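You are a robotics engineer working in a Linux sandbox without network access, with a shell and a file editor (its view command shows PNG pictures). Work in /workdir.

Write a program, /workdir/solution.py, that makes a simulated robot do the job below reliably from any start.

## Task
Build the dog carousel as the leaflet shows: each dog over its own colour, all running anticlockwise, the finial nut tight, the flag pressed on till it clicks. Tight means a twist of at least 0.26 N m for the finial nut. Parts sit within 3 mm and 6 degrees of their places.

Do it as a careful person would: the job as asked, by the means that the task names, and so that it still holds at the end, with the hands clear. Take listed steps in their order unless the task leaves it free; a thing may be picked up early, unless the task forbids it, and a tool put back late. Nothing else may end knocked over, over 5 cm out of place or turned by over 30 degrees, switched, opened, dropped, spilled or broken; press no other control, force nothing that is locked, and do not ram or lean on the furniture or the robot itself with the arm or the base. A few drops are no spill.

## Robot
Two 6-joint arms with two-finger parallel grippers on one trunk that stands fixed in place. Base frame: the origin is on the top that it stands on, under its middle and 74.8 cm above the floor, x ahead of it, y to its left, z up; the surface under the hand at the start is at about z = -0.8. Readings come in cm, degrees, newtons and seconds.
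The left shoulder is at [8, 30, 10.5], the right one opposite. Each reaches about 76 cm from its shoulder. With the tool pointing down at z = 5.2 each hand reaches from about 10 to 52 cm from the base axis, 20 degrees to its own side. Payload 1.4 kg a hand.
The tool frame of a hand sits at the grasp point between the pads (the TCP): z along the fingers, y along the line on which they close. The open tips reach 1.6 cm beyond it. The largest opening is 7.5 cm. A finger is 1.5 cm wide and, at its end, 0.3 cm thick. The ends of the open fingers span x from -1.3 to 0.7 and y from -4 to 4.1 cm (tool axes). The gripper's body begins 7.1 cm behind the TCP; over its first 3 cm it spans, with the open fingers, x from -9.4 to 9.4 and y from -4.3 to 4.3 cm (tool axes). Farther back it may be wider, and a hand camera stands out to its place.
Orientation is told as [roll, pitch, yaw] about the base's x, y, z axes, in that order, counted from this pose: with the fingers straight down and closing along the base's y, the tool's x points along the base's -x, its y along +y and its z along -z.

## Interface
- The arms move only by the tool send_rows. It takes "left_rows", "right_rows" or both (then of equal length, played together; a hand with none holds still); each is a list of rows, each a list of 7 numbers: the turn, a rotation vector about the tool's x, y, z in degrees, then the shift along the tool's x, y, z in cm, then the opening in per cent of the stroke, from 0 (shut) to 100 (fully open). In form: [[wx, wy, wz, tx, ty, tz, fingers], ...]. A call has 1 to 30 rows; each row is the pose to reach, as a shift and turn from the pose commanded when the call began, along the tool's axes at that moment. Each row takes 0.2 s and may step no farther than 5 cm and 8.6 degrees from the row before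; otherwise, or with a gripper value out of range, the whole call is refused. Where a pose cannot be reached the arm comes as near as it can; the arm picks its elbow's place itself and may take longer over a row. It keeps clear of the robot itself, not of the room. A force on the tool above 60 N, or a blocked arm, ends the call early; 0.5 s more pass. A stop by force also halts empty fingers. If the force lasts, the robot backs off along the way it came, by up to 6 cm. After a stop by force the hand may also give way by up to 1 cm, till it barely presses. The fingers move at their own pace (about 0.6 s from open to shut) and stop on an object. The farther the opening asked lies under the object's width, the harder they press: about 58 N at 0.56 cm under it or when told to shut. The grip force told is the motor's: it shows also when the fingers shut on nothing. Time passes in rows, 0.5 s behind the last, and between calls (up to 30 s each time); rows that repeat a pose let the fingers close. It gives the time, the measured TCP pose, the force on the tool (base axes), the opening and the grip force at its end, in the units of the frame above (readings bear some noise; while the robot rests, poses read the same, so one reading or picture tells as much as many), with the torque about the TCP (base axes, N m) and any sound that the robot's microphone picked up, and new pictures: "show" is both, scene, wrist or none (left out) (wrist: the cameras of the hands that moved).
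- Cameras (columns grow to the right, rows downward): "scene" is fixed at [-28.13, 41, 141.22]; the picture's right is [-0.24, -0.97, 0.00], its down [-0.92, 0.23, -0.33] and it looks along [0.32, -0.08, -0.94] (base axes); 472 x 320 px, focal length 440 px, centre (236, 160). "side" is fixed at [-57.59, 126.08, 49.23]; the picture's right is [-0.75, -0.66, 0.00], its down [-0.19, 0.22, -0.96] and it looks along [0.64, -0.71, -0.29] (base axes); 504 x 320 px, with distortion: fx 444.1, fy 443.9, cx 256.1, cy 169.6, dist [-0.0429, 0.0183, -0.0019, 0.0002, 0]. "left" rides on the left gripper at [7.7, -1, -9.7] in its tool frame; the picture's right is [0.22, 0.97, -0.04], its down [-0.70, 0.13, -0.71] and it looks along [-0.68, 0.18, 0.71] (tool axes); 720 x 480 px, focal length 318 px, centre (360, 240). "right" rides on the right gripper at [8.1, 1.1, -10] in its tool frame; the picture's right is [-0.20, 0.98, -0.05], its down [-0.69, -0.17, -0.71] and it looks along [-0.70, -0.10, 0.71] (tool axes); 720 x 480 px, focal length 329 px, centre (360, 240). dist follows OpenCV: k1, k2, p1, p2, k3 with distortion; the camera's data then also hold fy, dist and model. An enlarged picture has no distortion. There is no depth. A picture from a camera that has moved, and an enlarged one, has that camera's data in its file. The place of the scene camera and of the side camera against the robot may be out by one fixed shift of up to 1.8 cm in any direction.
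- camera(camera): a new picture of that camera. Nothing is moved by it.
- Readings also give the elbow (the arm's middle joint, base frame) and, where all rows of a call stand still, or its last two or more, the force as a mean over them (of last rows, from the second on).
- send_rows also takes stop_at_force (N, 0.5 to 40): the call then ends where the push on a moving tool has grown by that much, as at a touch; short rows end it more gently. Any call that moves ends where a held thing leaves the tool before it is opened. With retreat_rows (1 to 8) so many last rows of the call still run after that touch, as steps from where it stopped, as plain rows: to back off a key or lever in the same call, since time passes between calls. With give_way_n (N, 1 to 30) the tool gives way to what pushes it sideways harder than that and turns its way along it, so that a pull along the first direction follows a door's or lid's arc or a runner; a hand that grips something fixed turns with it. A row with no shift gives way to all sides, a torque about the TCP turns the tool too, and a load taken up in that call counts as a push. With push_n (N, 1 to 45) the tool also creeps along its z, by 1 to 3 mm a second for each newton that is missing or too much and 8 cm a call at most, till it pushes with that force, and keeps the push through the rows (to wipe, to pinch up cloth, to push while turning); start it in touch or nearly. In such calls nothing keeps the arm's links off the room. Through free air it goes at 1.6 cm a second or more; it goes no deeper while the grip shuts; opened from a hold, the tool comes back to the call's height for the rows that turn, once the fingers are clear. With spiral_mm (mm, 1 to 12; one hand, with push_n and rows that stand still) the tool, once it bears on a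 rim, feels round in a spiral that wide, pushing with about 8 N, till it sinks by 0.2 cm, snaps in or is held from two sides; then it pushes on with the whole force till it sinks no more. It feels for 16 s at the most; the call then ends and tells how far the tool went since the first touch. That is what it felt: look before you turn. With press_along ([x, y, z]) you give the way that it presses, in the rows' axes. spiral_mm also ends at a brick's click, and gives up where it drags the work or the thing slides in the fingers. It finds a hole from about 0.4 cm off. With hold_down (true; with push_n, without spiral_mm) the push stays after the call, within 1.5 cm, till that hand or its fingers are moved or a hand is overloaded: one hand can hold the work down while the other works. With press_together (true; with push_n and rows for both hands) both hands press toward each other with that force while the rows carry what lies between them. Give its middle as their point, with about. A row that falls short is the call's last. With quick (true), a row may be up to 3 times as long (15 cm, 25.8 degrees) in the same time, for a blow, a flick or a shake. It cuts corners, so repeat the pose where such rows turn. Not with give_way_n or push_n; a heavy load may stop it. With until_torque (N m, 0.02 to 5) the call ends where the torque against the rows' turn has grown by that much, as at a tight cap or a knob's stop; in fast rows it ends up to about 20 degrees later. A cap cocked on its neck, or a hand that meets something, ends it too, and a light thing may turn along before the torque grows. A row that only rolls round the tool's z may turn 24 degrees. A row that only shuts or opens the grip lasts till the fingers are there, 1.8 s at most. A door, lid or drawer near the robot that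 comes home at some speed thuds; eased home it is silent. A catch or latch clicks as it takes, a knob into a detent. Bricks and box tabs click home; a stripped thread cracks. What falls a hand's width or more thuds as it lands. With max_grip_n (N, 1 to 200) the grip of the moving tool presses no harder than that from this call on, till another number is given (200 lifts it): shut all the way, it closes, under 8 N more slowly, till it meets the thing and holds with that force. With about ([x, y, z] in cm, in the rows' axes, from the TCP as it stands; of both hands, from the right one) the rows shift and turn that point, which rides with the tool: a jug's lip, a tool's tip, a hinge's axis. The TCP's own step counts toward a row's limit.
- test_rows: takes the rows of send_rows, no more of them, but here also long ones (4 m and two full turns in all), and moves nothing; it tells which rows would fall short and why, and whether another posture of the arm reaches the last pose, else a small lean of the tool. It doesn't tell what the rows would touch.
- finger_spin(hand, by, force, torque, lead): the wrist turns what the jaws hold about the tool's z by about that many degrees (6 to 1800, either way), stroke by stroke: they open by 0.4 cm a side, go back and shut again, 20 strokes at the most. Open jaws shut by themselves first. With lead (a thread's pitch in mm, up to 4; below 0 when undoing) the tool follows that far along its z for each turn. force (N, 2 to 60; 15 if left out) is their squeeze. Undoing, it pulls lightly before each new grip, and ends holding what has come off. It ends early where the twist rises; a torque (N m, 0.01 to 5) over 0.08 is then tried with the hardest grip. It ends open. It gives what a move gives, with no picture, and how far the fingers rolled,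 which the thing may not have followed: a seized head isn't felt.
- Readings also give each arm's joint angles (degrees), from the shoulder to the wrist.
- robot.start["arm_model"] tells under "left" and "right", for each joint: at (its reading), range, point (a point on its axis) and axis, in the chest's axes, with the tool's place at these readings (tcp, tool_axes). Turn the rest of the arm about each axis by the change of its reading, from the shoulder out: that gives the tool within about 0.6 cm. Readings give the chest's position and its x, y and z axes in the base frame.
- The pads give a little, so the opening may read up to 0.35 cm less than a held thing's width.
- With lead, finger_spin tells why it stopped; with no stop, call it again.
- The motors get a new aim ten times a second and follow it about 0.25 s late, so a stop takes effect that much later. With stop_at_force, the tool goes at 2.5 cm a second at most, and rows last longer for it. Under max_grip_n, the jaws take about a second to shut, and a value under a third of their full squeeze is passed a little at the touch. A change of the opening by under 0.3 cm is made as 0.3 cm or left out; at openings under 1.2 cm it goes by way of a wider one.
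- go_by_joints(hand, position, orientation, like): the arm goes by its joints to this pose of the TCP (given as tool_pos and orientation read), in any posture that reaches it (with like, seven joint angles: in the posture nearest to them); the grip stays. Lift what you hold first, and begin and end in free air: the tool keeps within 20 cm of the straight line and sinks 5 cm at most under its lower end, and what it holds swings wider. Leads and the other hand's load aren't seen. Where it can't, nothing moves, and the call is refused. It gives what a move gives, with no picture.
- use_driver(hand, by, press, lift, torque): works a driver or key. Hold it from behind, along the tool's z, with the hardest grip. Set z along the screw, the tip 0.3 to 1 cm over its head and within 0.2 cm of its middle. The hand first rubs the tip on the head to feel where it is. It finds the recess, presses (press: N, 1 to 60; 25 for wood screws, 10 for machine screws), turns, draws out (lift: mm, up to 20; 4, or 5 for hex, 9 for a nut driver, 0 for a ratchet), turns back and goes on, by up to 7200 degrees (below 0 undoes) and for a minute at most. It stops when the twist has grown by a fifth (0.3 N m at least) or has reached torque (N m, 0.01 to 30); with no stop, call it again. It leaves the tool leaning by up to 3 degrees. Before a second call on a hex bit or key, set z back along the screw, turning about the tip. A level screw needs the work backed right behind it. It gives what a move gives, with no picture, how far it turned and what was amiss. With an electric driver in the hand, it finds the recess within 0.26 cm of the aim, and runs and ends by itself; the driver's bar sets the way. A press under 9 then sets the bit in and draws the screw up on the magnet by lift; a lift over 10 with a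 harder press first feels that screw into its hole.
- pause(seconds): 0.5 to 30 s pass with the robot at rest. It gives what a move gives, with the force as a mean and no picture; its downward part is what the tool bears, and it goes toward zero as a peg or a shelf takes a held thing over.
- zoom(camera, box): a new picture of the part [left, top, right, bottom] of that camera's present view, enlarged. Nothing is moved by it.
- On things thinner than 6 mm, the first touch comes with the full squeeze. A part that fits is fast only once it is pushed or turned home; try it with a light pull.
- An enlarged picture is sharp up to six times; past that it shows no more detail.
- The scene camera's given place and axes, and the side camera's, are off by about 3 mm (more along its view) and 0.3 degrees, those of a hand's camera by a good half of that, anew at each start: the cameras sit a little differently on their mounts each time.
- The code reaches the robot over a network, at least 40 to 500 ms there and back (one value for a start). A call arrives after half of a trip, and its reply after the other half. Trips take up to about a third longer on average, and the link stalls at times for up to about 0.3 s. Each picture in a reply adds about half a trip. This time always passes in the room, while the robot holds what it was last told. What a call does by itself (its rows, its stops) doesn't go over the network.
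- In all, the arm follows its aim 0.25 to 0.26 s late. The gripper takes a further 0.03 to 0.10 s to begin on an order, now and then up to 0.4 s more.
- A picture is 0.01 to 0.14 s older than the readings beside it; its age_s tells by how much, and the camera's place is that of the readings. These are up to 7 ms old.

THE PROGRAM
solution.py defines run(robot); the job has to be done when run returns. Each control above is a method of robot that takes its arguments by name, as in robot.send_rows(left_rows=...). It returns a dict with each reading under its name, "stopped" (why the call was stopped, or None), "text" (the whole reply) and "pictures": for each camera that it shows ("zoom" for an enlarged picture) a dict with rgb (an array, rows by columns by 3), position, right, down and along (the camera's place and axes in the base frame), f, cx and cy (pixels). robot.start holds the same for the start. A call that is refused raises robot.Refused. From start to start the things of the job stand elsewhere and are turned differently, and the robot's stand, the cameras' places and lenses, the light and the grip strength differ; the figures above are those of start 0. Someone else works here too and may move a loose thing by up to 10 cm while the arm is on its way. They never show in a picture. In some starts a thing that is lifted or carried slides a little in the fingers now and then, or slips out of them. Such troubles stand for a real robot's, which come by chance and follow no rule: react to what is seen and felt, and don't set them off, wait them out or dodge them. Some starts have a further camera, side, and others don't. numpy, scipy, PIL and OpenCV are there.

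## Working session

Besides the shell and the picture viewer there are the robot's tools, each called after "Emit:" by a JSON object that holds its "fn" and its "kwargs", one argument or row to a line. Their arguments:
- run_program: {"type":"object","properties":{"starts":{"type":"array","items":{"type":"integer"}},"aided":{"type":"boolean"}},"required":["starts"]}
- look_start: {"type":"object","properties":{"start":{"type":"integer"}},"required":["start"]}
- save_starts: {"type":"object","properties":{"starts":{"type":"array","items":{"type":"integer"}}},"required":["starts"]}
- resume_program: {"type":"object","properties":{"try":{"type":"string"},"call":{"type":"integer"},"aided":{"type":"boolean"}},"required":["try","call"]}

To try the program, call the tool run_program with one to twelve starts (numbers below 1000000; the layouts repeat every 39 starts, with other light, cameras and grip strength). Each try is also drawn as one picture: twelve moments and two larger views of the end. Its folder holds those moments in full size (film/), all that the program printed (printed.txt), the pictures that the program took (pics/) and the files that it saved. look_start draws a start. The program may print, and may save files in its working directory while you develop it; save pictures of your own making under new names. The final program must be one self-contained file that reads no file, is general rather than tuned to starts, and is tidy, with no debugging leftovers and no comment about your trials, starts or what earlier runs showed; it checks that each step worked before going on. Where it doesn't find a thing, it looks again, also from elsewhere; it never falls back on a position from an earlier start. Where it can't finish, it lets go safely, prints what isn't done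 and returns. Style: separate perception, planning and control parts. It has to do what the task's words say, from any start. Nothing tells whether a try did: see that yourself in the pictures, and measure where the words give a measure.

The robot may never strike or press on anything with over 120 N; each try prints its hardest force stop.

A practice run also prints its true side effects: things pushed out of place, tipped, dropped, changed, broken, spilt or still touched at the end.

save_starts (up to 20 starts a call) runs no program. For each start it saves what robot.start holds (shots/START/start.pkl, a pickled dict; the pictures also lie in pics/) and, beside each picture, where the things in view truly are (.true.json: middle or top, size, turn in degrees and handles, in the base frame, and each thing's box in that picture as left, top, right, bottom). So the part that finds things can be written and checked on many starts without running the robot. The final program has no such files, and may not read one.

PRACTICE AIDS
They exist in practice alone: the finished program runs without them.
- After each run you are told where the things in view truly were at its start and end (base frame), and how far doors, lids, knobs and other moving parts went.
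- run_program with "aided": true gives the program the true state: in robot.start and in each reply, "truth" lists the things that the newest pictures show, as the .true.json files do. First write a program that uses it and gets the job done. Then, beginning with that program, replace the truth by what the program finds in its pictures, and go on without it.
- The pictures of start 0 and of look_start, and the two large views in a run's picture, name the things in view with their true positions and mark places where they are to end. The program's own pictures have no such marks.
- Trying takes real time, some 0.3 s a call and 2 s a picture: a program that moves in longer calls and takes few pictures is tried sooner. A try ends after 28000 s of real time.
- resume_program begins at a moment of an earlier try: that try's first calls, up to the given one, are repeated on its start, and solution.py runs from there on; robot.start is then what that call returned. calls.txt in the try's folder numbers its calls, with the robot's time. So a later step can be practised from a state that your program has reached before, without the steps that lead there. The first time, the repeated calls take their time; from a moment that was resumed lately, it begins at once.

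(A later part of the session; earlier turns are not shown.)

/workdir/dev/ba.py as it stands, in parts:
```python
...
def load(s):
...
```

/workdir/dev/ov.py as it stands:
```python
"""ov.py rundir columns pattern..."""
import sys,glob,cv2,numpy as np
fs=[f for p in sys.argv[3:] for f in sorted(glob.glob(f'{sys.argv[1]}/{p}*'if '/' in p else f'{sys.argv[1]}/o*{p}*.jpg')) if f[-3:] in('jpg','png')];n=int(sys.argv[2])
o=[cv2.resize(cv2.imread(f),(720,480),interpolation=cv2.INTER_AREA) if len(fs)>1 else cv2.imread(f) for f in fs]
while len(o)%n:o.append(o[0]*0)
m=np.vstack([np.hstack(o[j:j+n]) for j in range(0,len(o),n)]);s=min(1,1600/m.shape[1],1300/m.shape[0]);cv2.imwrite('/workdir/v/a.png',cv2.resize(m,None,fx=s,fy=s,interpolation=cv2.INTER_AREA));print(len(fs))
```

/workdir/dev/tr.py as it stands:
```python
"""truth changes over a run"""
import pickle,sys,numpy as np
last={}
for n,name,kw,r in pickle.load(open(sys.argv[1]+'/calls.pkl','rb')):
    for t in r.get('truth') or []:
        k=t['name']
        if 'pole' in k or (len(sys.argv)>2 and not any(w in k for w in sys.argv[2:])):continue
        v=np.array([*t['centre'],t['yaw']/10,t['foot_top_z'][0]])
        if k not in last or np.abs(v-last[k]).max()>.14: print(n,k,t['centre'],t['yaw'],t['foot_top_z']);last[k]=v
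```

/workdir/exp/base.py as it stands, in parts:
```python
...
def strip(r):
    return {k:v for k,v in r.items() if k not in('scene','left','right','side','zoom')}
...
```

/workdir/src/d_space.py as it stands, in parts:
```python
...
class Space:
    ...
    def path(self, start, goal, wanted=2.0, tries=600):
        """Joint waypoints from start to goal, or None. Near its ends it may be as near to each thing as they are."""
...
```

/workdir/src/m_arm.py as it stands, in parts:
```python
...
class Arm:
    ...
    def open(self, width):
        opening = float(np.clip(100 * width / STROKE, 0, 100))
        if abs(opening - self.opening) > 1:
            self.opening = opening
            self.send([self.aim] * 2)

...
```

```bash
cd /workdir && dev/lg runs/033_start27 '.' 170 | awk '/ADVANCE flag/{f=1} f' | grep -E 'plan|press|heard|inspect flag|measure|TROUBLE|lower|>' | sed -E 's/ T\[.*\] err/ err/' | head -62; python3 dev/tr.py runs/033_start27 flag nut | tail -22
```

```text
1702 plan flag [28.25 -19.52 1.21]y-140t90.0 right w1.5 lean2 q[45. -2. 133. 46. 93. -88.] drop0.0 c0.6 
1724 measure flag .33 n163 g1 p2 d[.46 -.36 4.48 .01 .05 .19] deck 0/0[.14 .06 -.03] pole 124/201 hand[-.13 .01 -.28]
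1724 measure flag .28 n191 g1 p2 d[.1 .27 5.97 .01 .05 .21] deck 0/0[1.07 .1 -.04] pole 125/200 hand[-.09 -. -.28]
1725 !! TROUBLE the flag is not seen over its place
1730 plan flag [31.66 -30.97 32.21]y73t40.8 right w1.5 lean2 q[44. -2. 133. 46. 93. -88.] drop0.0 c0.2 
1734 measure flag .51 n146 g1 p2 d[-.88 .41 4.96 .02 .06 .24] deck 0/0[.07 -.05 .09] pole 92/167 hand[-.02 -.12 -.15]
1740 measure flag .51 n162 g1 p2 d[.23 -.12 .54 . .01 .01] deck 0/0[-.05 .03 .] pole 111/185 hand[-.06 -.02 -.29]
1765 lower 19 calls, short .12 F[-.3 -2. -1.5]
1769 inspect flag .59 n232 g1 p2 d[-.1 .1 .24 .02 -.03 -.07] seat[65.31 .18]
1769 plan flag [40.61 3.8 19.96]y139 left w0.6 lean34 q[35. 14. 71. 62. 87. -4.] drop0.0 c0.8 
1776 inspect flag .58 n153 g1 p2 d[.16 -.1 .24 -.01 -. -.09] seat[65.55 .08]
1781 inspect flag .59 n167 g1 p2 d[-.55 -.35 -.07 .02 .01 .02] seat[65.48 .1]
1790 > send_rows heard: snap
1798 lower 8 calls, short .24 F[2.9 -2. 6.9]
1799 press 8 F[-.3 .6 7.3] err[-.18 -.23 .02 -.19] 
1800 press 8 F[-3. 1.2 5.1] err[-.04 -.15 .14 -.23] 
1801 press 14 F[-.6 -.6 13.6] err[.12 -.3 .27 -.36] 
1802 press 14 F[-1.9 .1 10.1] err[.06 -.28 .31 -.38] 
1803 press 20 F[1.1 -.1 17.7] err[.12 -.33 .38 -.56] 
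1804 press 20 F[1.4 -1. 19.3] err[-.04 -.43 .29 -.69] 
1805 press 27 F[.3 -.2 23.5] err[.06 -.39 .3 -1.21] 
1806 press 27 F[-3. 1.2 21.2] err[.15 -.39 .32 -1.22] 
1807 press 34 F[.5 -.9 28.6] err[. -.46 .33 -1.33] 
1808 press 34 F[-.3 . 27.5] err[.21 -.37 .46 -1.33] 
1809 press 0 F[-7.3 4.7 -4.9] err[-.12 .14 -.41 1.21] 
1813 inspect flag .69 n180 g1 p2 d[.33 .12 .1 -. -.02 -.12] seat[65.58 -.01]
1813 !! TROUBLE the flag has not clicked
1815 plan flag [40.49 3.81 19.77]y141t0.3 left w0.6 lean35 q[39. 13. 72. 62. 98. 12.] drop0.0 c1.6 
1818 inspect flag .70 n161 g1 p2 d[.09 .35 .3 -.02 .02 -.02] seat[65.88 -.04]
1824 inspect flag .72 n178 g1 p2 d[-.26 -.1 .2 .01 -.01 .03] seat[66.08 -.01]
1842 lower 9 calls, short .31 F[-.3 -.6 3.]
1843 press 8 F[-2.7 2. 4.8] err[-.19 -.13 -.06 -.16] 
1844 press 8 F[2.6 -.8 10.8] err[-.24 -.12 -.05 -.15] 
1845 press 14 F[.6 -.2 12.4] err[-.29 -.26 .09 -.32] 
1846 press 14 F[-1.1 .5 12.7] err[-.16 -.22 .14 -.33] 
1847 press 20 F[-.1 . 17.3] err[-.09 -.31 .19 -.58] 
1848 press 20 F[. -1.8 20.] err[-.11 -.32 .24 -.63] 
1849 press 27 F[1.4 -1.1 24.2] err[-.09 -.3 .21 -1.13] 
1850 press 27 F[3.1 -2.1 26.4] err[-.2 -.35 .17 -1.13] 
1851 press 34 F[-.6 1.1 27.9] err[-.15 -.36 .23 -1.27] 
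1852 press 34 F[-2.4 1.5 26.3] err[.04 -.32 .28 -1.23] 
1853 press 0 F[2. -2.1 5.8] err[.25 .35 -.21 1.2] 
1857 inspect flag .71 n180 g1 p2 d[.17 -.75 -.41 .02 -. .] seat[65.66 -.01]
1857 !! TROUBLE the flag has not clicked
1859 plan flag [40.53 3.85 19.78]y141t0.8 left w0.6 lean35 q[33. 13. 73. 61. 79. -17.] drop0.0 c1.9 
1862 inspect flag .70 n152 g1 p2 d[-.14 .42 .45 -.03 -.01 -.02] seat[66.12 -.03]
1868 inspect flag .64 n178 g1 p2 d[-.09 .16 -1.37 .01 .01 .02] seat[64.75 -.01]
1886 lower 9 calls, short .36 F[5.8 -3.5 6.8]
1887 press 8 F[2.8 -2.1 9.2] err[.02 .01 .11 -.19] 
1888 press 8 F[-1.4 .9 4.9] err[.06 .01 .09 -.21] 
1889 press 14 F[-1.3 .8 10.7] err[.06 -.12 .21 -.38] 
1890 press 14 F[1.2 -1.6 14.7] err[.22 -.07 .24 -.36] 
1891 press 20 F[2.3 -2.7 18.4] err[.17 -.24 .33 -.68] 
1892 press 20 F[-.9 -.1 16.6] err[.12 -.22 .25 -.6] 
1893 press 27 F[2.8 -1.5 24.3] err[.01 -.23 .24 -1.2] 
1894 press 27 F[3.4 -1.6 26.] err[.11 -.13 .35 -1.17] 
1895 press 34 F[-2.8 .9 25.4] err[-.08 -.27 .29 -1.34] 
1896 press 34 F[-.1 -.9 28.8] err[.17 -.2 .4 -1.34] 
1897 press 0 F[-3.8 3.1 -.2] err[-.35 .16 -.44 1.22] 
1901 inspect flag .65 n180 g1 p2 d[-.07 -.17 -.26 .01 -.02 -.] seat[64.49 -.01]
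1901 !! TROUBLE the flag has not clicked
1903 plan flag [40.46 3.78 19.77]y143t0.5 left w0.6 lean35 q[39. 13. 73. 61. 100. 15.] drop0.0 c3.1 
```

```bash
cd /workdir; dev/mvs runs/033_start27 1784 1799 | cut -c1-130; python3 - <<'E'
import pickle
for d,a,b in(('27',1786,1800),('17',1460,1476),('26',1630,1643)):
    print(d)
    for n,name,kw,r in pickle.load(open(f'/workdir/runs/033_start{d}/calls.pkl','rb')):
        if a<=n<=b:
            T={t['name']:t for t in r.get('truth') or []}
            print(n,*[(k.split()[-1],t['centre'],t['foot_top_z'],t['yaw']) for k,t in T.items() if 'flag' in k or 'nut' in k],'SNAP' if 'snap' in r['text'] else '')
E
sed -n 15,40p src/b_shapes.py | grep -E 'NUT|CAP|FLAG|PEG'; grep -n -A4 '"nut":\|"flag":' src/b_shapes.py | sed -n 1,14p
```

```text
1784 l 1 at [40.19 4.18 23.54] trail [.23 -.25 -.21] e[.04 .1 .31] F [-4.9 4.1 -4.1] w 2.32
1785 l 1 at [40.14 4.1 23.32] trail [.2 -.18 -.01] e[-.02 .01 .09] F [-3.3 2.4 -3.2] w 2.32
1786 l 1 at [40.11 4.12 23.17] trail [.23 -.21 .07] e[-.05 .03 -.06] F [-3.6 3. -3.7] w 2.32
1787 l 1 at [40.15 3.99 23.29] trail [.3 -.13 .05] e[-.01 -.1 .06] F [-5.1 4. -4.9] w 2.32
1788 l 1 at [40.27 4.07 23.33] trail [.23 .04 .19] e[.11 -.02 .1] F [1.9 -.8 1.1] w 2.32
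1789 l 1 at [40.04 4.09 23.] trail [.01 .1 .39] e[-.11 . -.23] F [6.1 -3.3 4.3] w 2.32
1790 l 2 at [40.01 4.08 23.14] trail [.04 .11 .25] err F [2.1 -.8 .7] w .67
1791 l 1 at [40.02 4.13 23.05] trail [.29 -.08 .38] e[-.13 .04 .09] F [1.4 -1.5 1.6] w .67
1792 l 1 at [40.08 4.2 23.06] trail [.35 -.23 .1] e[-.07 .11 .18] F [5.1 -4.3 5.8] w .67
1793 l 1 at [40.12 4.13 23.01] trail [.46 -.35 -.51] e[-.03 .04 .13] F [2. -1.7 5.8] w .67
1794 l 1 at [40.1 4.11 23.] trail [.54 -.33 -.73] e[-.05 .02 .16] F [1. .1 5.9] w .67
1795 l 1 at [40.11 4.11 23.] trail [.51 -.36 -.73] e[-.04 .02 .18] F [-.5 .6 4.2] w .67
1796 l 1 at [40.13 4.08 23.] trail [.46 -.36 -.78] e[-.02 -.01 .18] F [2. -1.4 7.7] w .67
1797 l 1 at [40.29 4.06 23.02] trail [.46 -.17 -1.04] e[.14 -.03 .2] F [3.2 -1.6 9.2] w .67
1798 l 1 at [40.2 4.08 23.07] trail [.4 -.16 -.18] err F [2.9 -2. 6.9] w .67
1799 l 4 at [39.97 4.09 22.88] trail [-1.33 1.2 -3.02] err F [-.3 .6 7.3] w .67
27
1786 
1787 
1788 
1789 
1790 SNAP
1791 
1792 
1793 
1794 
1795 
1796 
1797 
1798 
1799 
1800 
17
1460 
1461 
1462 
1463 
1464 
1465 
1466 
1467 
1468 
1469 
1470 
1471 
1472 
1473 
1474 SNAP
1475 
1476 
26
1630 
1631 
1632 
1633 
1634 
1635 
1636 
1637 
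1638 
1639 
1640 
1641 SNAP
1642 
1643 
NUT_RADIUS, NUT_SIDE, NUT_SHOULDER, PEG_RADIUS, NUT_TOP = 1.38, 1.37, 1.68, 0.29, 2.6
CAP_RADIUS, CAP_HEIGHT, STAFF_RADIUS, FLAG_TOP = 0.79, 1.3, 0.13, 4.2
159:        "nut": [(0, 0, "gold"), (NUT_RADIUS, 0, "gold"), (NUT_RADIUS, NUT_SIDE, "gilt"),
160-                (PEG_RADIUS, NUT_SHOULDER, "gold"), (PEG_RADIUS, NUT_TOP - 0.15, "gold"), (0.18, NUT_TOP, "gold"),
161-                (0, NUT_TOP)],
162:        "flag": [(0, 0, "blue"), (CAP_RADIUS, 0, "blue"), (CAP_RADIUS, CAP_HEIGHT, "blue"),
163-                 (STAFF_RADIUS, CAP_HEIGHT, "gold"), (STAFF_RADIUS, FLAG_TOP, "gold"), (0, FLAG_TOP)],
164-    }
165-    origin = np.zeros(3)
166-    shapes = {kind: [(Lathe(profile), origin)] for kind, profile in bodies.items()}
--
181:MAIN_PAINT = {"foot": "gold", "column": "teal", "pole": "white", "ceiling": "pink", "roof": "red", "nut": "gold",
182:              "flag": "blue", **{colour: colour for colour in DOGS}}
183-RACK_HOLES = np.array([[x * RACK_PITCH, y * RACK_PITCH, POLE_SEAT] for x in (-1, 0, 1) for y in (-0.5, 0.5)])
184-
185-
```

```bash
cd /workdir && cat > dev/aud.py <<'E'
"""audit readings against the truth"""
import pickle,sys,re,os,numpy as np
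DOGS=("red","orange","yellow","green","blue","purple");E=[]
for d in sys.argv[1:]:
    if not os.path.exists(d+'/calls.pkl'):continue
    L=pickle.load(open(d+'/calls.pkl','rb'))
    for line in open(d+'/log.txt'):
        if '  audit' not in line:continue
        m=int(line[1:].split()[0]);w=line.split('audit')[1].split();got=dict(zip(w[::2],map(float,w[1::2])));tr={}
        for n,name,kw,r in L:
            if n>m:break
            T={t['name']:t for t in r.get('truth') or []}
            for k,c in enumerate(DOGS):
                if 'carousel deck' in T and c+' card dog' in T:tr[c]=(T[c+' card dog']['yaw']-T['carousel deck']['yaw']-60*k+180)%360-180
        print(d[5:],m,*[f"{c[0]} {got[c]:.1f}/{tr[c]:.0f}" for c in DOGS if c in tr]);E+=[got[c]-tr[c] for c in DOGS[:5] if c in tr]
print('rms',np.std(E).round(2),'mean',np.mean(E).round(2),np.sort(np.abs(E))[-8:].round(1))
E
python3 dev/aud.py runs/033_*; dev/lg runs/033_start24 'TROUBLE|plan |audit|inspect (red|orange)|>' 190 | awk '$1>=1520' | tail -22;  dev/lg runs/033_start22 'TROUBLE|plan |audit|>|LOSE|find' 190 | awk '$1>=1700'
```

```text
033_start13 1022 r -9.3/-9 o 9.4/10 y 0.2/0 g 12.3/13 b -0.4/0
033_start13 1770 r -6.1/-5 o 9.7/11 y -0.2/1 g 10.0/11 b -0.9/0
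033_start13 1902 r -2.2/-1 o -2.3/-3 y 0.4/1 g 10.2/11 b -0.8/0
033_start13 1961 r -1.1/-1 o -3.8/-3 y 1.5/1 g 10.8/11 b -0.1/0
033_start13 2045 r -1.4/-1 o -2.2/-1 y 0.9/1 g 10.7/11 b 0.1/0
033_start13 2065 r -1.4/-1 o -1.4/-1 y 0.6/1 g 10.9/11 b 0.0/0
033_start16 960 r -9.9/-9 o 6.4/8 y 3.7/4 g 7.6/8 b 0.1/1
033_start16 1720 r -10.3/-11 o 5.8/6 y 3.1/4 g -6.7/-7 b -0.1/0
033_start16 1840 r 4.4/5 o -3.6/-3 y 3.6/5 g -6.5/-6 b 0.1/1
033_start17 859 r -9.1/-8 o 6.7/7 y 1.2/2 g 40.1/41 b -1.1/0
033_start17 920 r -9.0/-8 o 6.7/7 y 1.2/2 g -3.3/-2 b -1.2/0
033_start17 1496 r -8.1/-7 o 5.1/7 y 0.7/2 g -6.5/-4 b -3.1/-2
033_start20 958 r -10.6/-9 o 6.7/8 y 0.5/1 g 11.4/12 b 0.2/1
033_start20 1647 r -7.5/-6 o 5.2/7 y -2.9/1 g 4.8/6 b -0.2/2
033_start21 956 r -9.3/-9 o 6.7/8 y -0.1/1 g 11.3/12 b -2.1/-2
033_start21 1004 r -10.4/-11 o 4.0/7 y -2.4/-1 g -8.7/-8 b -2.1/-2
033_start22 912 r -0.5/1 o 6.4/8 y 10.1/12 g 17.4/17 b -10.5/-11
033_start22 1717 r 2.6/5 o 5.3/8 y 8.0/9 g -0.4/0 b -11.0/-11
033_start22 1988 r 3.1/5 o -0.8/0 y -1.5/-1 g -0.8/0 b 3.4/4
033_start24 913 r -9.3/-8 o 4.1/6 y -0.3/1 g 11.6/13 b -0.2/1
033_start24 1538 r -9.9/-7 o 3.1/6 y -1.4/0 g 0.3/1 b 0.5/1
033_start26 966 r -9.0/-9 o 7.3/7 y -1.5/-1 g 11.5/11 b -0.9/-1
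033_start26 1664 r -8.9/-9 o 7.4/7 y 0.7/1 g 0.8/1 b -0.9/-1
033_start27 1058 r -9.9/-9 o 8.0/9 y 0.2/1 g 12.2/12 b -1.2/0
rms 0.82 mean -0.8 [2.2 2.4 2.5 2.7 2.9 2.9 3.  3.9]
1538 inspect red .88 n113 g3 p3 d[.69 1.28 -.57 .01 -.01 -.01] seat[-9.85 -.06]
1538 inspect orange .88 n128 g3 p3 d[-.89 1.24 -.98 -. -. .] seat[3.12 -.03]
1538 audit red -9.9 orange 3.1 yellow -1.4 green .3 blue .5 purple -1.8
1538 plan red [29.77 3.58 4.02]y-84t2.0 left w0.0 lean35 q[71. 33. 87. 67. 124. -49.] drop0.0 c0.5 PUSH [.32 .03 -.]
1544 inspect red .84 n81 g1 p2 d[1.21 .49 .98 -.04 -.02 .04] seat[-8.86 -.02]
1548 inspect red .84 n93 g1 p2 d[-.17 -.02 -.1 . .01 -.] seat[-8.96 -.03]
1553 inspect red .86 n73 g1 p2 d[-.03 -.06 -.08 . -. -.02] seat[-9.04 -.04]
1557 inspect red .88 n67 g1 p2 d[-.36 .37 1.11 .03 .02 -.01] seat[-7.94 -.05]
1561 inspect red .88 n57 g1 p2 d[-.44 .33 2.68 .03 -.01 -.] seat[-5.27 -.05]
1564 inspect red .92 n60 g1 p2 d[-.12 .05 .58 .01 -. -.] seat[-4.7 -.05]
1567 inspect red .90 n61 g1 p2 d[. . .43 . . .] seat[-4.27 -.05]
1571 inspect red .93 n54 g1 p2 d[.07 -.04 6.76 .04 .02 -.01] seat[2.49 -.06]
1717 audit red 2.6 orange 5.3 yellow 8.0 green -.4 blue -11.0 purple 15.9
1717 plan orange [33.31 5.59 4.06]y-27t2.5 left w0.0 lean35 q[65. 31. 89. 64. 125. -24.] drop0.0 c0.8 PUSH [.06 .12 .]
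1761 plan yellow [38.57 5.39 4.09]y36t2.5 right w0.0 lean50 q[33. 10. 129. -9. 70. 71.] drop0.0 c0.5 PUSH [-.11 .16 .]
1799 plan blue [39.28 15.1 4.11]y137t0.6 left w0.0 lean35 q[2. 24. 97. 58. 55. 33.] drop0.0 c0.5 PUSH [-.24 -.26 -.]
1835 plan purple [33.57 15.24 4.16]y-137t2.2 left w0.0 lean35 q[3. -5. 135. 30. 61. 68.] drop0.0 c1.0 PUSH [.27 -.28 -.01]
1855 !! TROUBLE the purple dog is not seen in its place
1857 plan orange [33.23 5.55 4.09]y-37t2.3 right w0.0 lean50 q[41. 1. 133. -6. 75. 46.] drop0.0 c0.5 PUSH [.09 .12 -.]
1895 plan purple [33.71 15.25 4.17]y-136t2.8 left w0.0 lean35 q[2. 22. 105. 72. 60. 87.] drop0.0 c1.6 PUSH [.28 -.29 -.01]
1902 !! TROUBLE the purple dog is not where it was
1904 plan purple [33.59 15.05 4.17]y-136t2.8 left w0.0 lean35 q[1. 12. 118. 51. 55. 61.] drop0.0 c1.7 PUSH [.28 -.29 -.01]
1907 !! TROUBLE the purple dog is not where it was
1909 plan nut [36.21 10.22 18.46]y-1t1.2 left w2.7 lean27 q[34. 6. 83. 65. 85. -11.] drop0.0 c1.7 
1929 !! TROUBLE the left arm is at the end of its reach
1934 > send_rows stopped in row 5 (left hand): the held thing left the tool; the commanded pose is now the measured one
1934 !! TROUBLE the left arm was stopped: stopped in row 5 (left hand): the held thing left the tool; the commanded pose is now the measured one
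1949 !! LOSE deck locate sure
1949 !! TROUBLE the carousel is not where it was
1963 find deck [35.75 12.91 .4]y130
1988 audit red 3.1 orange -.8 yellow -1.5 green -.8 blue 3.4 purple .2
```

```bash
cd /workdir && sed -n 15,27p src/b_shapes.py && cat > dev/fin.py <<'E'
"""final true errors: per socket pole (tangential, radial), dog (tangential, radial, yaw)"""
import pickle,sys,os,numpy as np
DOGS=("red","orange","yellow","green","blue","purple")
for d in sys.argv[1:]:
    if not os.path.exists(d+'/calls.pkl'):continue
    P={};Dg={}
    for n,name,kw,r in pickle.load(open(d+'/calls.pkl','rb')):
        T=r.get('truth') or [];D=next((t for t in T if t['name']=='carousel deck'),None)
        if not D:continue
        for t in T:
            p=np.array(t['centre'])-D['centre'];R=np.hypot(*p[:2]);a=(np.degrees(np.arctan2(p[1],p[0]))-D['yaw']+90+30)%360;k=int(a//60)
            if 4.5<R<6.5 and p[2]<0:
                if 'pole' in t['name']:P[k]=(np.radians(a%60-30)*R,R)
                if 'dog' in t['name']:Dg[k]=(np.radians(a%60-30)*R,R,(t['yaw']-D['yaw']-60*k+180)%360-180)
    if len(Dg)<5:continue
    R=np.mean([v[1] for v in P.values()])
    print(d[5:],'poles',*[f"{10*v[0]:.0f},{10*(v[1]-R):.0f}" for k,v in sorted(P.items())],' dogs',*[f"{10*v[0]:.0f},{10*(v[1]-R):.0f},{v[2]:.0f}°" for k,v in sorted(Dg.items())])
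E
python3 dev/fin.py runs/03[123]_*; python3 - <<'E'
import pickle
L=pickle.load(open('/workdir/runs/033_start24/calls.pkl','rb'))
T=[r['truth'] for n,_,_,r in L if r.get('truth')][-1]
print(len(T));[print(t) for t in T if 'pole' in t['name'] or 'red' in t['name']]
E
```

```text
PAINT = {name: index for index, name in enumerate(PAINTS)}
NOTHING = -1

DECK_RADIUS, DECK_TOP, RING, SPOT, SOCKET = 7.5, 2.17, 5.7, 1.2, 0.36
MAST_RADIUS, STUD_RADIUS, STUD_BOTTOM, MAST_TOP, BORE = 0.4, 0.29, 18.2, 19.3, 0.43
FOOT_RADIUS, FOOT_HEIGHT = 2.49, 0.95
COLUMN_RADIUS, COLUMN_HEIGHT = 1.7, 9.57
POLE_RADIUS, POLE_LENGTH, POLE_SEAT, BEAD_RADIUS, BEAD_BOTTOM, BEAD_TOP = 0.35, 11.8, 0.5, 0.59, 3.0, 3.95
RACK_PITCH, RACK_HALF, RACK_TOP = 3.8, (5.2, 3.3), 2.0
CEILING_RADIUS, CEILING_SEAT, CEILING_TOP, KNOB_RADIUS, KNOB_TOP = 7.5, 1.0, 1.5, 1.48, 3.19
ROOF_RADIUS, HUB_RADIUS, HUB_BOTTOM, HUB_TOP = 6.97, 1.29, 3.4, 4.92
NUT_RADIUS, NUT_SIDE, NUT_SHOULDER, PEG_RADIUS, NUT_TOP = 1.38, 1.37, 1.68, 0.29, 2.6
CAP_RADIUS, CAP_HEIGHT, STAFF_RADIUS, FLAG_TOP = 0.79, 1.3, 0.13, 4.2
031_start10 poles 1,1 2,0 2,-0 2,0 3,0 2,-1  dogs 3,1,1° 3,0,2° 3,-1,-1° 4,1,3° 4,1,2°
031_start11 poles 3,-0 1,-0 2,-0 2,-0 3,0 1,1  dogs 4,0,-2° 2,-0,0° 3,-0,-1° 3,-1,-1° 4,0,0°
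031_start12 poles 1,1 1,2 1,0 0,-1 1,-2 3,-1  dogs 3,1,2° 2,2,0° 2,1,-1° 2,-2,2° 3,-1,1°
031_start13 poles 1,0 1,0 2,-0 3,0 0,-0 0,-0  dogs 2,-1,1° 2,-1,0° 4,-0,0° 4,0,-2° 2,-2,0°
031_start14 poles -1,1 2,-0 3,-0 3,-0 2,-0 0,-0  dogs 1,0,0° 3,-1,17° 4,-0,-5° 4,-0,5° 3,-0,13°
031_start2 poles 2,1 -0,-0 1,-1 3,-0 3,0 3,0  dogs 4,1,-1° 1,-1,0° 3,0,1° 4,-0,0° 5,0,0°
031_start3 poles 3,1 2,2 1,-0 1,-3 4,-0 1,1  dogs 4,0,1° 3,2,0° 3,-0,-1° 4,-3,1° 5,-0,-1°
031_start4 poles 3,-0 3,0 3,0 3,1 2,-1 3,-0  dogs 4,0,0° 5,1,-1° 4,1,3° 4,1,0° 5,-0,10°
031_start6 poles -0,1 -1,1 -0,0 2,-1 3,-0 3,-0  dogs 1,1,1° 1,-0,1° 1,1,0° 4,-1,-1° 4,-1,0°
031_start7 poles 3,0 3,0 4,-1 1,0 3,0 1,-0  dogs 4,0,1° 5,-0,0° 5,-1,1° 2,0,-1° 4,1,0°
031_start8 poles 2,1 2,1 1,-1 3,-1 3,-0 3,1  dogs 4,1,1° 4,1,-1° 3,-1,1° 4,-1,3° 5,0,2°
032_start0 poles -0,0 0,0 -0,1 0,-1 0,-1 3,0  dogs 1,-0,-10° 1,1,6° 2,0,-2° 2,-1,0° 1,-0,-1°
032_start12 poles 3,1 3,0 2,-1 3,-0 3,0 2,-0  dogs 5,1,-10° 5,-0,7° 4,-1,5° 4,-1,16° 4,1,0°
032_start13 poles 0,1 0,-0 4,-1 3,0 3,0 0,-0  dogs 2,0,-8° 2,-1,10° 4,-0,0° 5,1,2° 4,1,-2°
032_start15 poles -0,-1 1,-0 0,-0 3,1 -0,0 -0,0  dogs 1,-0,-9° 1,-1,7° 2,-0,1° 5,1,0° 2,-0,0°
032_start16 poles 4,0 2,1 2,0 3,-1 3,0 1,-0  dogs 5,1,-10° 4,-0,10° 4,0,1° 4,-2,13° 5,-1,1°
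032_start17 poles 2,0 2,-0 1,-1 3,-0 3,1 0,0  dogs 4,1,-7° 2,-1,7° 3,-0,1° 4,0,1° 5,1,-2°
032_start18 poles 3,0 1,-0 3,-0 2,-1 3,1 2,1  dogs 4,0,-8° 4,-0,7° 4,-0,7° 3,-1,-2° 4,-0,-1°
032_start19 poles -0,-0 2,-0 3,-0 0,0 3,1 -1,-0  dogs 1,0,-9° 4,-1,7° 4,-1,-1° 1,0,-4° 4,1,-1°
032_start2 poles -3,0 2,-0 3,-0 4,-0 2,1 2,-0  dogs -5,-1,172° 4,-1,6° 5,0,0° 5,-0,5° 4,0,0° 4,1,2°
032_start21 poles 3,0 3,-0 2,-0 2,0 0,-0 0,0  dogs 4,-0,-7° 3,-0,6° 5,-0,4° 3,-1,-1° 2,-0,0°
032_start7 poles 3,1 3,-0 3,-0 3,1 2,-0 2,-0  dogs 4,0,-10° 4,-0,6° 4,-1,-1° 4,0,-1° 4,1,-1°
033_start13 poles 3,-1 3,1 0,1 2,1 2,0 1,-2  dogs 5,-1,-1° 4,0,-1° 2,2,1° 4,1,11° 3,1,0°
033_start16 poles 2,-1 3,-1 3,0 2,-1 3,2 2,1  dogs 4,-1,1° 5,-1,2° 4,-0,3° 4,-1,1° 4,2,1°
033_start17 poles 3,-0 1,-0 2,-0 3,-0 3,1 2,-0  dogs 4,-0,1° 2,-1,2° 4,-0,3° 4,-0,2° 5,1,-2°
033_start20 poles 3,0 3,0 3,0 2,-1 3,0 2,-0  dogs 5,-1,2° 4,1,-4° 5,1,1° 4,-1,1° 5,-1,2°
033_start21 poles 3,1 2,-1 2,0 2,-1 2,0 1,1  dogs 4,1,-8° 4,-0,6° 3,1,0° 4,-1,3° 4,0,-6°
033_start22 poles 2,0 3,-0 3,-2 2,0 1,1 2,0  dogs 3,0,5° 4,-0,0° 4,-2,-1° 4,1,0° 3,1,4°
033_start24 poles 2,-1 3,-0 4,0 3,0 0,0 3,1  dogs 4,-2,4° 5,0,6° 4,1,0° 5,-0,1° 2,-0,1°
033_start26 poles 2,1 -0,-0 2,-1 2,-0 1,0 -0,0  dogs 4,1,0° 1,-1,-2° 4,-1,1° 4,-0,1° 2,-1,-1°
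033_start27 poles 2,-0 2,1 2,1 2,-0 2,-0 2,-1  dogs 4,0,-9° 4,-0,7° 4,1,-3° 3,-0,-4° 4,-0,-5°
16
{'name': 'carousel pole', 'centre': [32.2, 8.5, 5.8], 'size': [1.2, 1.2, 11.6], 'yaw': -19.0, 'tilt': 3, 'foot_top_z': [0.0, 11.7]}
{'name': 'red card dog', 'centre': [31.3, 2.9, 4.6], 'size': [4.8, 1.2, 2.9], 'yaw': -71.0, 'tilt': 3, 'foot_top_z': [3.0, 6.2]}
{'name': 'carousel pole', 'centre': [37.8, 10.1, 5.8], 'size': [1.2, 1.2, 11.6], 'yaw': -43.0, 'tilt': 0, 'foot_top_z': [0.0, 11.6]}
{'name': 'carousel pole', 'centre': [35.3, -0.7, 5.8], 'size': [1.2, 1.2, 11.6], 'yaw': -176.0, 'tilt': 3, 'foot_top_z': [0.0, 11.6]}
{'name': 'carousel pole', 'centre': [31.2, 3.1, 5.8], 'size': [1.2, 1.2, 11.6], 'yaw': -76.0, 'tilt': 3, 'foot_top_z': [0.0, 11.7]}
{'name': 'carousel pole', 'centre': [41.7, 6.4, 5.8], 'size': [1.2, 1.2, 11.6], 'yaw': -22.0, 'tilt': 3, 'foot_top_z': [0.0, 11.7]}
{'name': 'carousel pole', 'centre': [40.6, 1.0, 5.8], 'size': [1.2, 1.2, 11.6], 'yaw': -125.0, 'tilt': 3, 'foot_top_z': [0.0, 11.6]}
```

```bash
cd /workdir && dev/mvs runs/033_start22 1924 1937 | cut -c1-150; dev/lg runs/033_start22 'purple' 190 | awk '$1>=1835 && $1<=1908'; ls runs/033_start22 | grep -E 'o(1855|1902|1907)'; python3 dev/ov.py runs/033_start22 2 1855_ins_purple 1902_ins_purple
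```

```text
1924 l 1 at [35.57 11.21 19.94] trail [.25 -.18 .43] e[-.07 .08 -.19] F [4.2 -3. 4.1] w 4.46
1925 l 1 at [35.5 11.15 19.92] trail [.36 -.3 .44] e[-.14 .02 -.2] F [1.3 -1. .3] w 4.46
1926 l 1 at [35.69 11.14 20.18] trail [.45 -.24 .26] e[.05 .01 .05] F [-2.7 2.2 -4.] w 4.46
1927 l 4 at [35.44 10.88 20.27] trail [.7 .02 .17] err F [-1.7 2.5 -1.3] w 2.62
1928 l 18 at [35.45 11.22 20.1] trail [1.13 -.02 .08] err F [-6.9 1.5 .5] w 2.62
1929 l 2 at [35.39 11.19 20.12] trail [1.19 .01 .06] err F [-2.6 .8 -.3] w 4.42
1930 l 1 at [35.75 11.35 20.61] trail [.49 .01 .02] e[.33 -.09 .05] F [-4.8 2. -5.9] w 4.42
1931 r 1 at [19.96 -8.46 19.75] trail [.02 -.32 -.03] e[-.18 .08 -.1] F [3.2 -.1 2.7] w 1.5
1932 r 17 at [30.6 -28.91 31.83] trail [.48 -.15 .15] err F [-.4 -.2 -3.7] w 1.5
1933 l 2 at [35.42 11.48 20.59] trail [.82 -.12 .03] err F [1.2 .4 4.1] w 2.59
1934 l 14 at [35.49 17.43 22.03] trail [. . .] err F [-.3 -.2 -.4] w 1.51
1935 r 1 at [30.93 -28.92 31.87] trail [.71 -.2 .37] err F [1.6 2.4 3.7] w 1.5
1936 l 9 at [18.24 14.79 17.98] trail [-.13 -.06 -.31] err F [2.3 .7 2.8] w 1.51
1835 plan purple [33.57 15.24 4.16]y-137t2.2 left w0.0 lean35 q[3. -5. 135. 30. 61. 68.] drop0.0 c1.0 PUSH [.27 -.28 -.01]
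1839 inspect purple .60 n57 g1 p2 d[.15 -.39 .35 .08 -.04 .] seat[16.3 .03]
1844 inspect purple .69 n72 g1 p2 d[.04 -.77 .2 -. .01 .03] seat[16.52 .06]
1851 inspect purple .61 n59 g1 p2 d[.09 .27 -.07 .01 -.05 -.02] seat[16.44 .04]
1855 inspect purple .22 n55 g1 p2 d[-.45 .99 -1.4 .07 .05 -.02] seat[15.02 .02]
1855 !! TROUBLE the purple dog is not seen in its place
1895 plan purple [33.71 15.25 4.17]y-136t2.8 left w0.0 lean35 q[2. 22. 105. 72. 60. 87.] drop0.0 c1.6 PUSH [.28 -.29 -.01]
1902 inspect purple .28 n40 g1 p2 d[-.07 .16 .12 . -. -.01] seat[16.55 .03]
1902 !! TROUBLE the purple dog is not where it was
1904 plan purple [33.59 15.05 4.17]y-136t2.8 left w0.0 lean35 q[1. 12. 118. 51. 55. 61.] drop0.0 c1.7 PUSH [.28 -.29 -.01]
1907 inspect purple .23 n48 g1 p2 d[.06 -. .34 .01 -.01 -.02] seat[16.78 .02]
1907 !! TROUBLE the purple dog is not where it was
o1855_ins_purple_0.jpg
o1855_ins_purple_1.jpg
o1855_ref_deck_0.jpg
o1855_ref_deck_1.jpg
o1902_ins_purple_0.jpg
o1902_ins_purple_1.jpg
o1902_ref_deck_0.jpg
o1902_ref_deck_1.jpg
o1907_ins_purple_0.jpg
o1907_ins_purple_1.jpg
o1907_ref_deck_0.jpg
o1907_ref_deck_1.jpg
4
```

View /workdir/v/a.png

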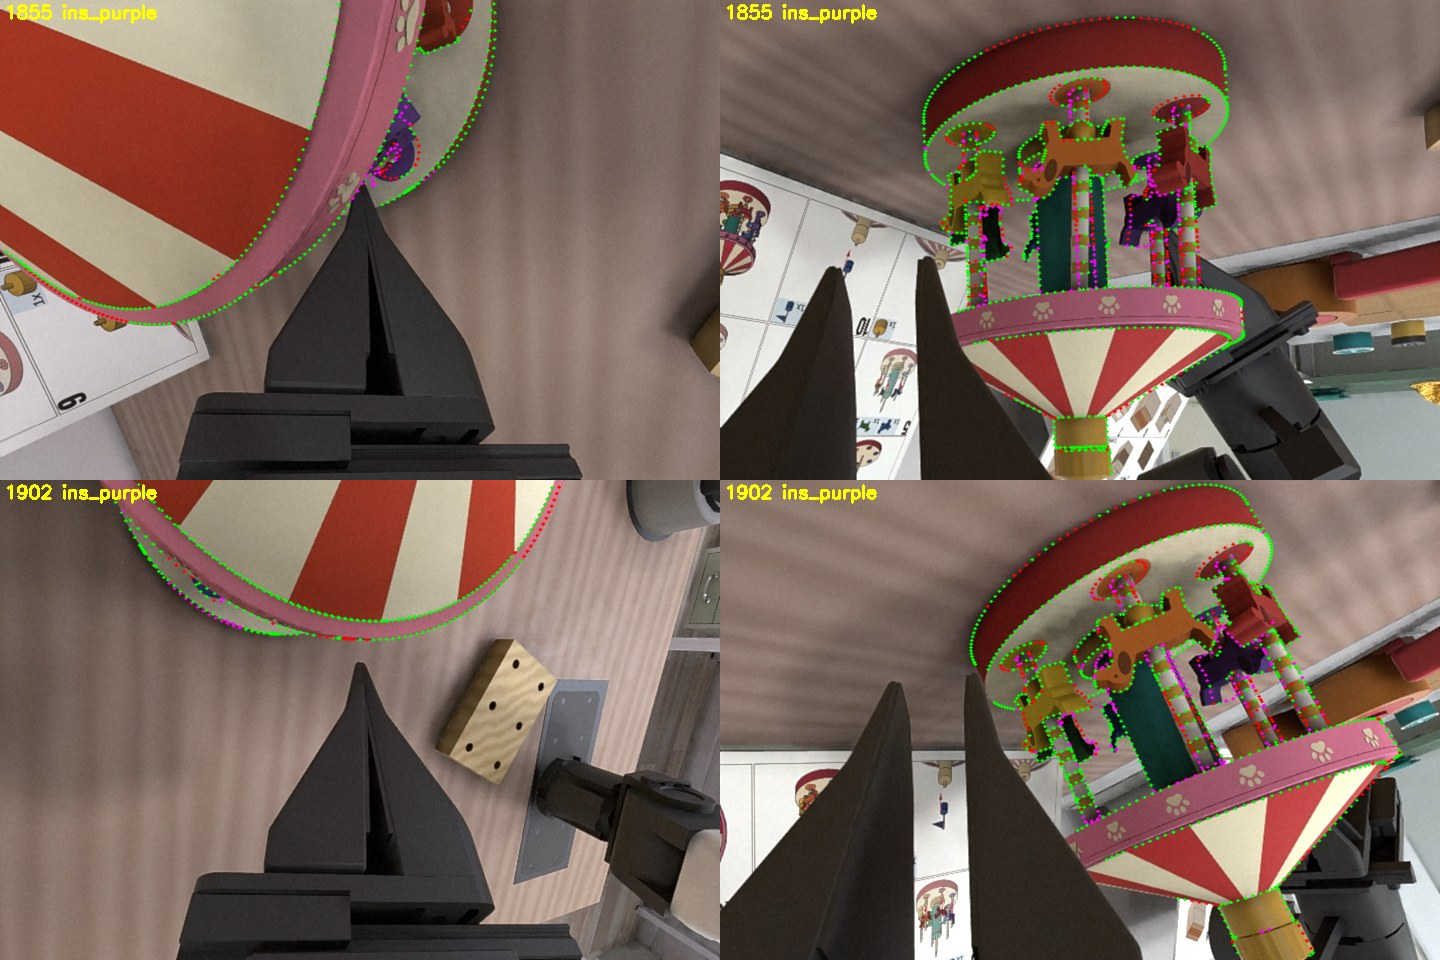

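```bash
cd /workdir && dev/lg runs/033_start24 'TROUBLE' 150; n=$(dev/lg runs/033_start24 'held up' | awk '{print $1}'); dev/mvs runs/033_start24 $((n-5)) $((n+3)) | cut -c1-140; echo; dev/lg runs/033_start26 'TROUBLE|_refit rack' 150 | head -4; n=$(dev/lg runs/033_start26 'end of its' | awk '{print $1}'); dev/lg runs/033_start26 plan | awk -v n=$n '$1<n' | tail -1; dev/mvs runs/033_start26 $((n-2)) $((n+3)) | cut -c1-140; echo; dev/lg runs/033_start17 '.' 170 | awk '$1>=570 && $1<=620' | grep -E 'plan|lower|inspect|measure|>'; dev/mvs runs/033_start17 608 616 | cut -c1-140;  dev/lg runs/033_start17 'green' 170 | awk '$1>=859 && $1<=925'
```

```text
672 !! TROUBLE the left arm is at the end of its reach
1440 !! TROUBLE the left arm was stopped: held up
1435 r 1 at [10.17 -14.98 2.53] trail [-.29 .17 .22] e[.02 .02 -.03] F [. -.9 3.2] w 3.23
1436 r 4 at [10.15 -14.94 2.53] trail [-.27 .13 .22] err F [-.2 .6 -.2] w 1.44
1437 r 4 at [10.13 -14.97 5.92] trail [-.27 .38 .7] e[-.02 -.03 -.11] F [2.9 -.1 -3.9] w 1.44
1438 r 1 at [10.11 -14.86 6.45] trail [-.25 .24 .63] e[-.02 .11 .03] F [1.5 -.2 -2.2] w 1.44
1439 l 11 at [11.97 71.38 33.86] trail [-.67 -.21 -1.17] err F [-2.5 -5. -4.4] w 4.41
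1441 l 1 at [11.9 71.43 33.78] trail [.02 . .01] e[-.02 -. -.01] F [.7 2.8 3.5] w 4.41
1442 r 8 at [10.06 -14.89 13.87] trail [-.17 .14 .51] e[-.06 -.03 -.08] F [1.2 -2. -3.1] w 1.44
1443 l 11 at [-4.65 52.87 33.53] trail [-.04 .03 .06] err F [-1.6 1.3 5.8] w 4.41

94 _refit rack .69 n3156 g1 p5 d[. . .11 -. .02 .]
221 _refit rack .67 n665 g1 p1 d[. . -.01 -.2 -.02 .] hand[.05 .01 -.65]
226 _refit rack .38 n634 g1 p1 d[. . -.07 -.14 .05 .] hand[.04 -.01 .25]
274 !! TROUBLE the right arm is at the end of its reach
216 plan pole [15.22 12.14 .87]y85 right w0.7 lean16 q[79. 28. 72. 62. 86. -9.] drop0.0 c0.9 
272 r 1 at [41.51 .24 10.94] trail [.46 .1 -.39] e[.01 -.02 .07] F [-7.3 -4.7 -.6] w .54
273 r 1 at [41.5 .27 11.07] trail [.35 -.09 .03] err F [3.5 4.2 2.] w .54
274 r 2 at [41.56 .29 10.96] trail [.28 -.11 .14] err F [.5 1.5 -.4] w 1.56
275 l 1 at [24.46 14.72 11.92] trail [-.01 -.14 .02] e[-.03 -.03 .] F [.4 1.4 .1] w 1.5
276 r 5 at [41.36 .17 15.27] trail [-.42 -.46 -.3] e[.4 .34 .38] F [-8.1 -5.8 -5.3] w 1.56

584 measure green .87 n127 g2 p2 d[.74 -.01 -.01 -.04 -.18 -.1] deck 264/289[-.07 .07 .07] pole 151/203 hand[-.11 -.13 .2]
590 measure green .83 n122 g1 p2 d[-.01 .08 .11 . -. -.01] deck 263/297[.03 .01 .03] pole 144/184 hand[-.03 -.08 .13]
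607 lower 11 calls, short .01 F[1.5 -2.4 1.6]
615 lower 8 calls, short .04 F[.6 -.5 2.2]
619 inspect green .33 n98 g1 p2 d[-1.06 -.46 2.36 -.06 .09 -.1] seat[14.42 -.1]
608 l 1 at [39.18 12.28 11.7] trail [.13 -.11 .32] e[-.08 .08 -.11] F [4.5 -2.5 1.6] w 1.04
609 l 2 at [39.35 12.15 11.36] trail [. -.04 .05] e[.09 -.05 .16] F [3.1 -.8 1.7] w 1.04
610 l 2 at [39.25 12.24 10.84] trail [.06 -.04 .2] e[-.01 .04 -.02] F [3.5 -1.9 1.2] w 1.04
611 l 1 at [39.22 12.25 10.29] trail [.12 -.05 .22] e[-.04 .05 -.06] F [4.3 -2.6 1.9] w 1.04
612 l 1 at [39.29 12.19 9.77] trail [.08 -. -.14] e[.03 -.01 -.02] F [2.2 -1.3 2.6] w 1.04
613 l 2 at [39.2 12.24 9.38] trail [.15 -.03 -.22] e[-.06 .04 .12] F [1.3 -2.1 1.9] w 1.04
614 l 2 at [39.28 12.21 9.04] trail [.11 -.03 -.29] e[.02 .01 .15] F [-1.1 .5 .5] w 1.04
615 l 1 at [39.27 12.21 8.8] trail [.11 -.01 -.37] e[.01 .01 .04] F [.6 -.5 2.2] w 1.04
616 l 2 at [39.26 12.23 8.73] trail [.12 -.03 -.3] err F [.3 -.9 1.1] w 2.04
859 inspect green .88 n119 g3 p3 d[-1.64 -1.48 -4.93 -.07 -.06 .1] seat[40.11 .02]
859 audit red -9.1 orange 6.7 yellow 1.2 green 40.1 blue -1.1 purple -9.6
859 plan green [39.25 12.3 3.94]y108t2.9 left w0.0 lean8 q[29. 37. 68. 74. 82. -33.] drop0.0 c2.0 PUSH [-.58 -.19 -.01]
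864 inspect green .83 n100 g1 p2 d[-2.16 1.3 -.31 .05 .02 -.09] seat[39.85 -.08]
869 inspect green .70 n99 g1 p2 d[1.14 -1.6 .48 -.05 -.03 .05] seat[40.27 -.03]
877 inspect green .89 n116 g1 p2 d[.02 .41 -1.25 -.05 . .01] seat[39.03 -.02]
881 inspect green .80 n114 g1 p2 d[.25 -1.47 -4.4 -.04 .04 -.] seat[34.58 -.02]
885 inspect green .35 n99 g1 p2 d[2.42 .44 -4.12 .01 -.09 .] seat[30.42 -.01]
889 inspect green .27 n93 g1 p2 d[.52 .25 .26 .02 .04 .03] seat[30.67 .02]
889 !! TROUBLE the green dog is not seen in its place
891 plan green [39.02 12.45 3.92]y99t2.6 left w0.0 lean8 q[29. 36. 70. 73. 82. -33.] drop0.0 c3.1 PUSH [-.6 -.09 -.02]
894 inspect green .28 n93 g1 p2 d[-.3 -.82 -3.12 -.02 .05 -.09] seat[27.3 -.1]
894 !! TROUBLE the green dog is not where it was
896 plan green [39.03 12.56 3.92]y99t2.6 left w0.0 lean8 q[29. 36. 70. 73. 82. -33.] drop0.0 c4.6 PUSH [-.6 -.09 -.02]
899 inspect green .30 n107 g1 p2 d[-.31 -1.14 -10.62 -.16 .07 -.08] seat[19.8 -.09]
899 !! TROUBLE the green dog is not where it was
920 inspect green .15 n65 g3 p3 d[.26 -.37 -1.66 -.04 -.02 -.03] seat[28.75 -.04]
920 inspect green .80 n84 g17 p3 d[.92 -.67 -33.68 .01 .03 -.03] seat[-3.28 -.04]
920 audit red -9.0 orange 6.7 yellow 1.2 green -3.3 blue -1.2 purple -10.1
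```

```bash
cd /workdir && cat > dev/dist.py <<'E'
"""sudden moves of things on the table"""
import pickle,sys,os,re,numpy as np
for d in sys.argv[1:]:
    if not os.path.exists(d+'/calls.pkl'):continue
    last={};o=[];adv=[(int(l[1:].split()[0]),l.split('ADVANCE')[1].strip()) for l in open(d+'/log.txt') if 'ADVANCE' in l]
    for n,name,kw,r in pickle.load(open(d+'/calls.pkl','rb')):
        T=r.get('truth') or [];D=next((t['centre'] for t in T if 'deck' in t['name']),None)
        for t in T:
            k=t['name'];v=np.array(t['centre'])
            if 'pole' in k or D is None:continue
            if k in last and np.hypot(*(v-last[k][0])[:2])>1.2 and abs(v[2]-last[k][0][2])<.15 and('deck' in k or v[2]<5 and np.hypot(*(v-D)[:2])>7):o.append(f"{n}({[a for m,a in adv if m<=n][-1:]}) {k.split()[0 if 'dog' in k else -1]} {np.hypot(*(v-last[k][0])[:2]):.1f}cm {t['yaw']-last[k][1]:.0f}°")
            last[k]=v,t['yaw']
    print(d[5:],*o)
E
python3 dev/dist.py runs/03[123]_* | tr -d "[]'" | cut -c1-200
```

```text
031_start0
031_start10
031_start11 534(blue) blue 14.2cm 223°
031_start12 1451(flag) deck 19.9cm 40° 1453(flag) deck 3.0cm -5° 1456(flag) deck 4.5cm -2° 1468(flag) deck 10.2cm 15°
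031_start13
031_start14
031_start2
031_start3
031_start4
031_start6 365(pole rack) deck 1.8cm 15° 857(red) red 1.8cm 240°
031_start7 383(pole rack) roof 5.9cm 0°
031_start8
032_start0
032_start12
032_start13
032_start15
032_start16
032_start17
032_start18
032_start19 653(green) green 2.4cm 70°
032_start2
032_start21 602(blue) blue 19.2cm -112° 719(yellow) yellow 1.2cm -4° 720(yellow) yellow 1.2cm -12°
032_start7
033_start13
033_start16 688(yellow) yellow 21.3cm 75° 1085(ceiling) ceiling 9.8cm 0°
033_start17
033_start20
033_start21 968(trim) deck 2.2cm 22°
033_start22 878(purple deck) deck 1.4cm -7° 1934(trim) deck 3.0cm 28°
033_start24 575(green) green 5.3cm 125° 690(orange) orange 8.1cm -84°
033_start25
033_start26
033_start27 74() roof 6.3cm 0° 911(red) red 14.1cm -5°
033_start62
```

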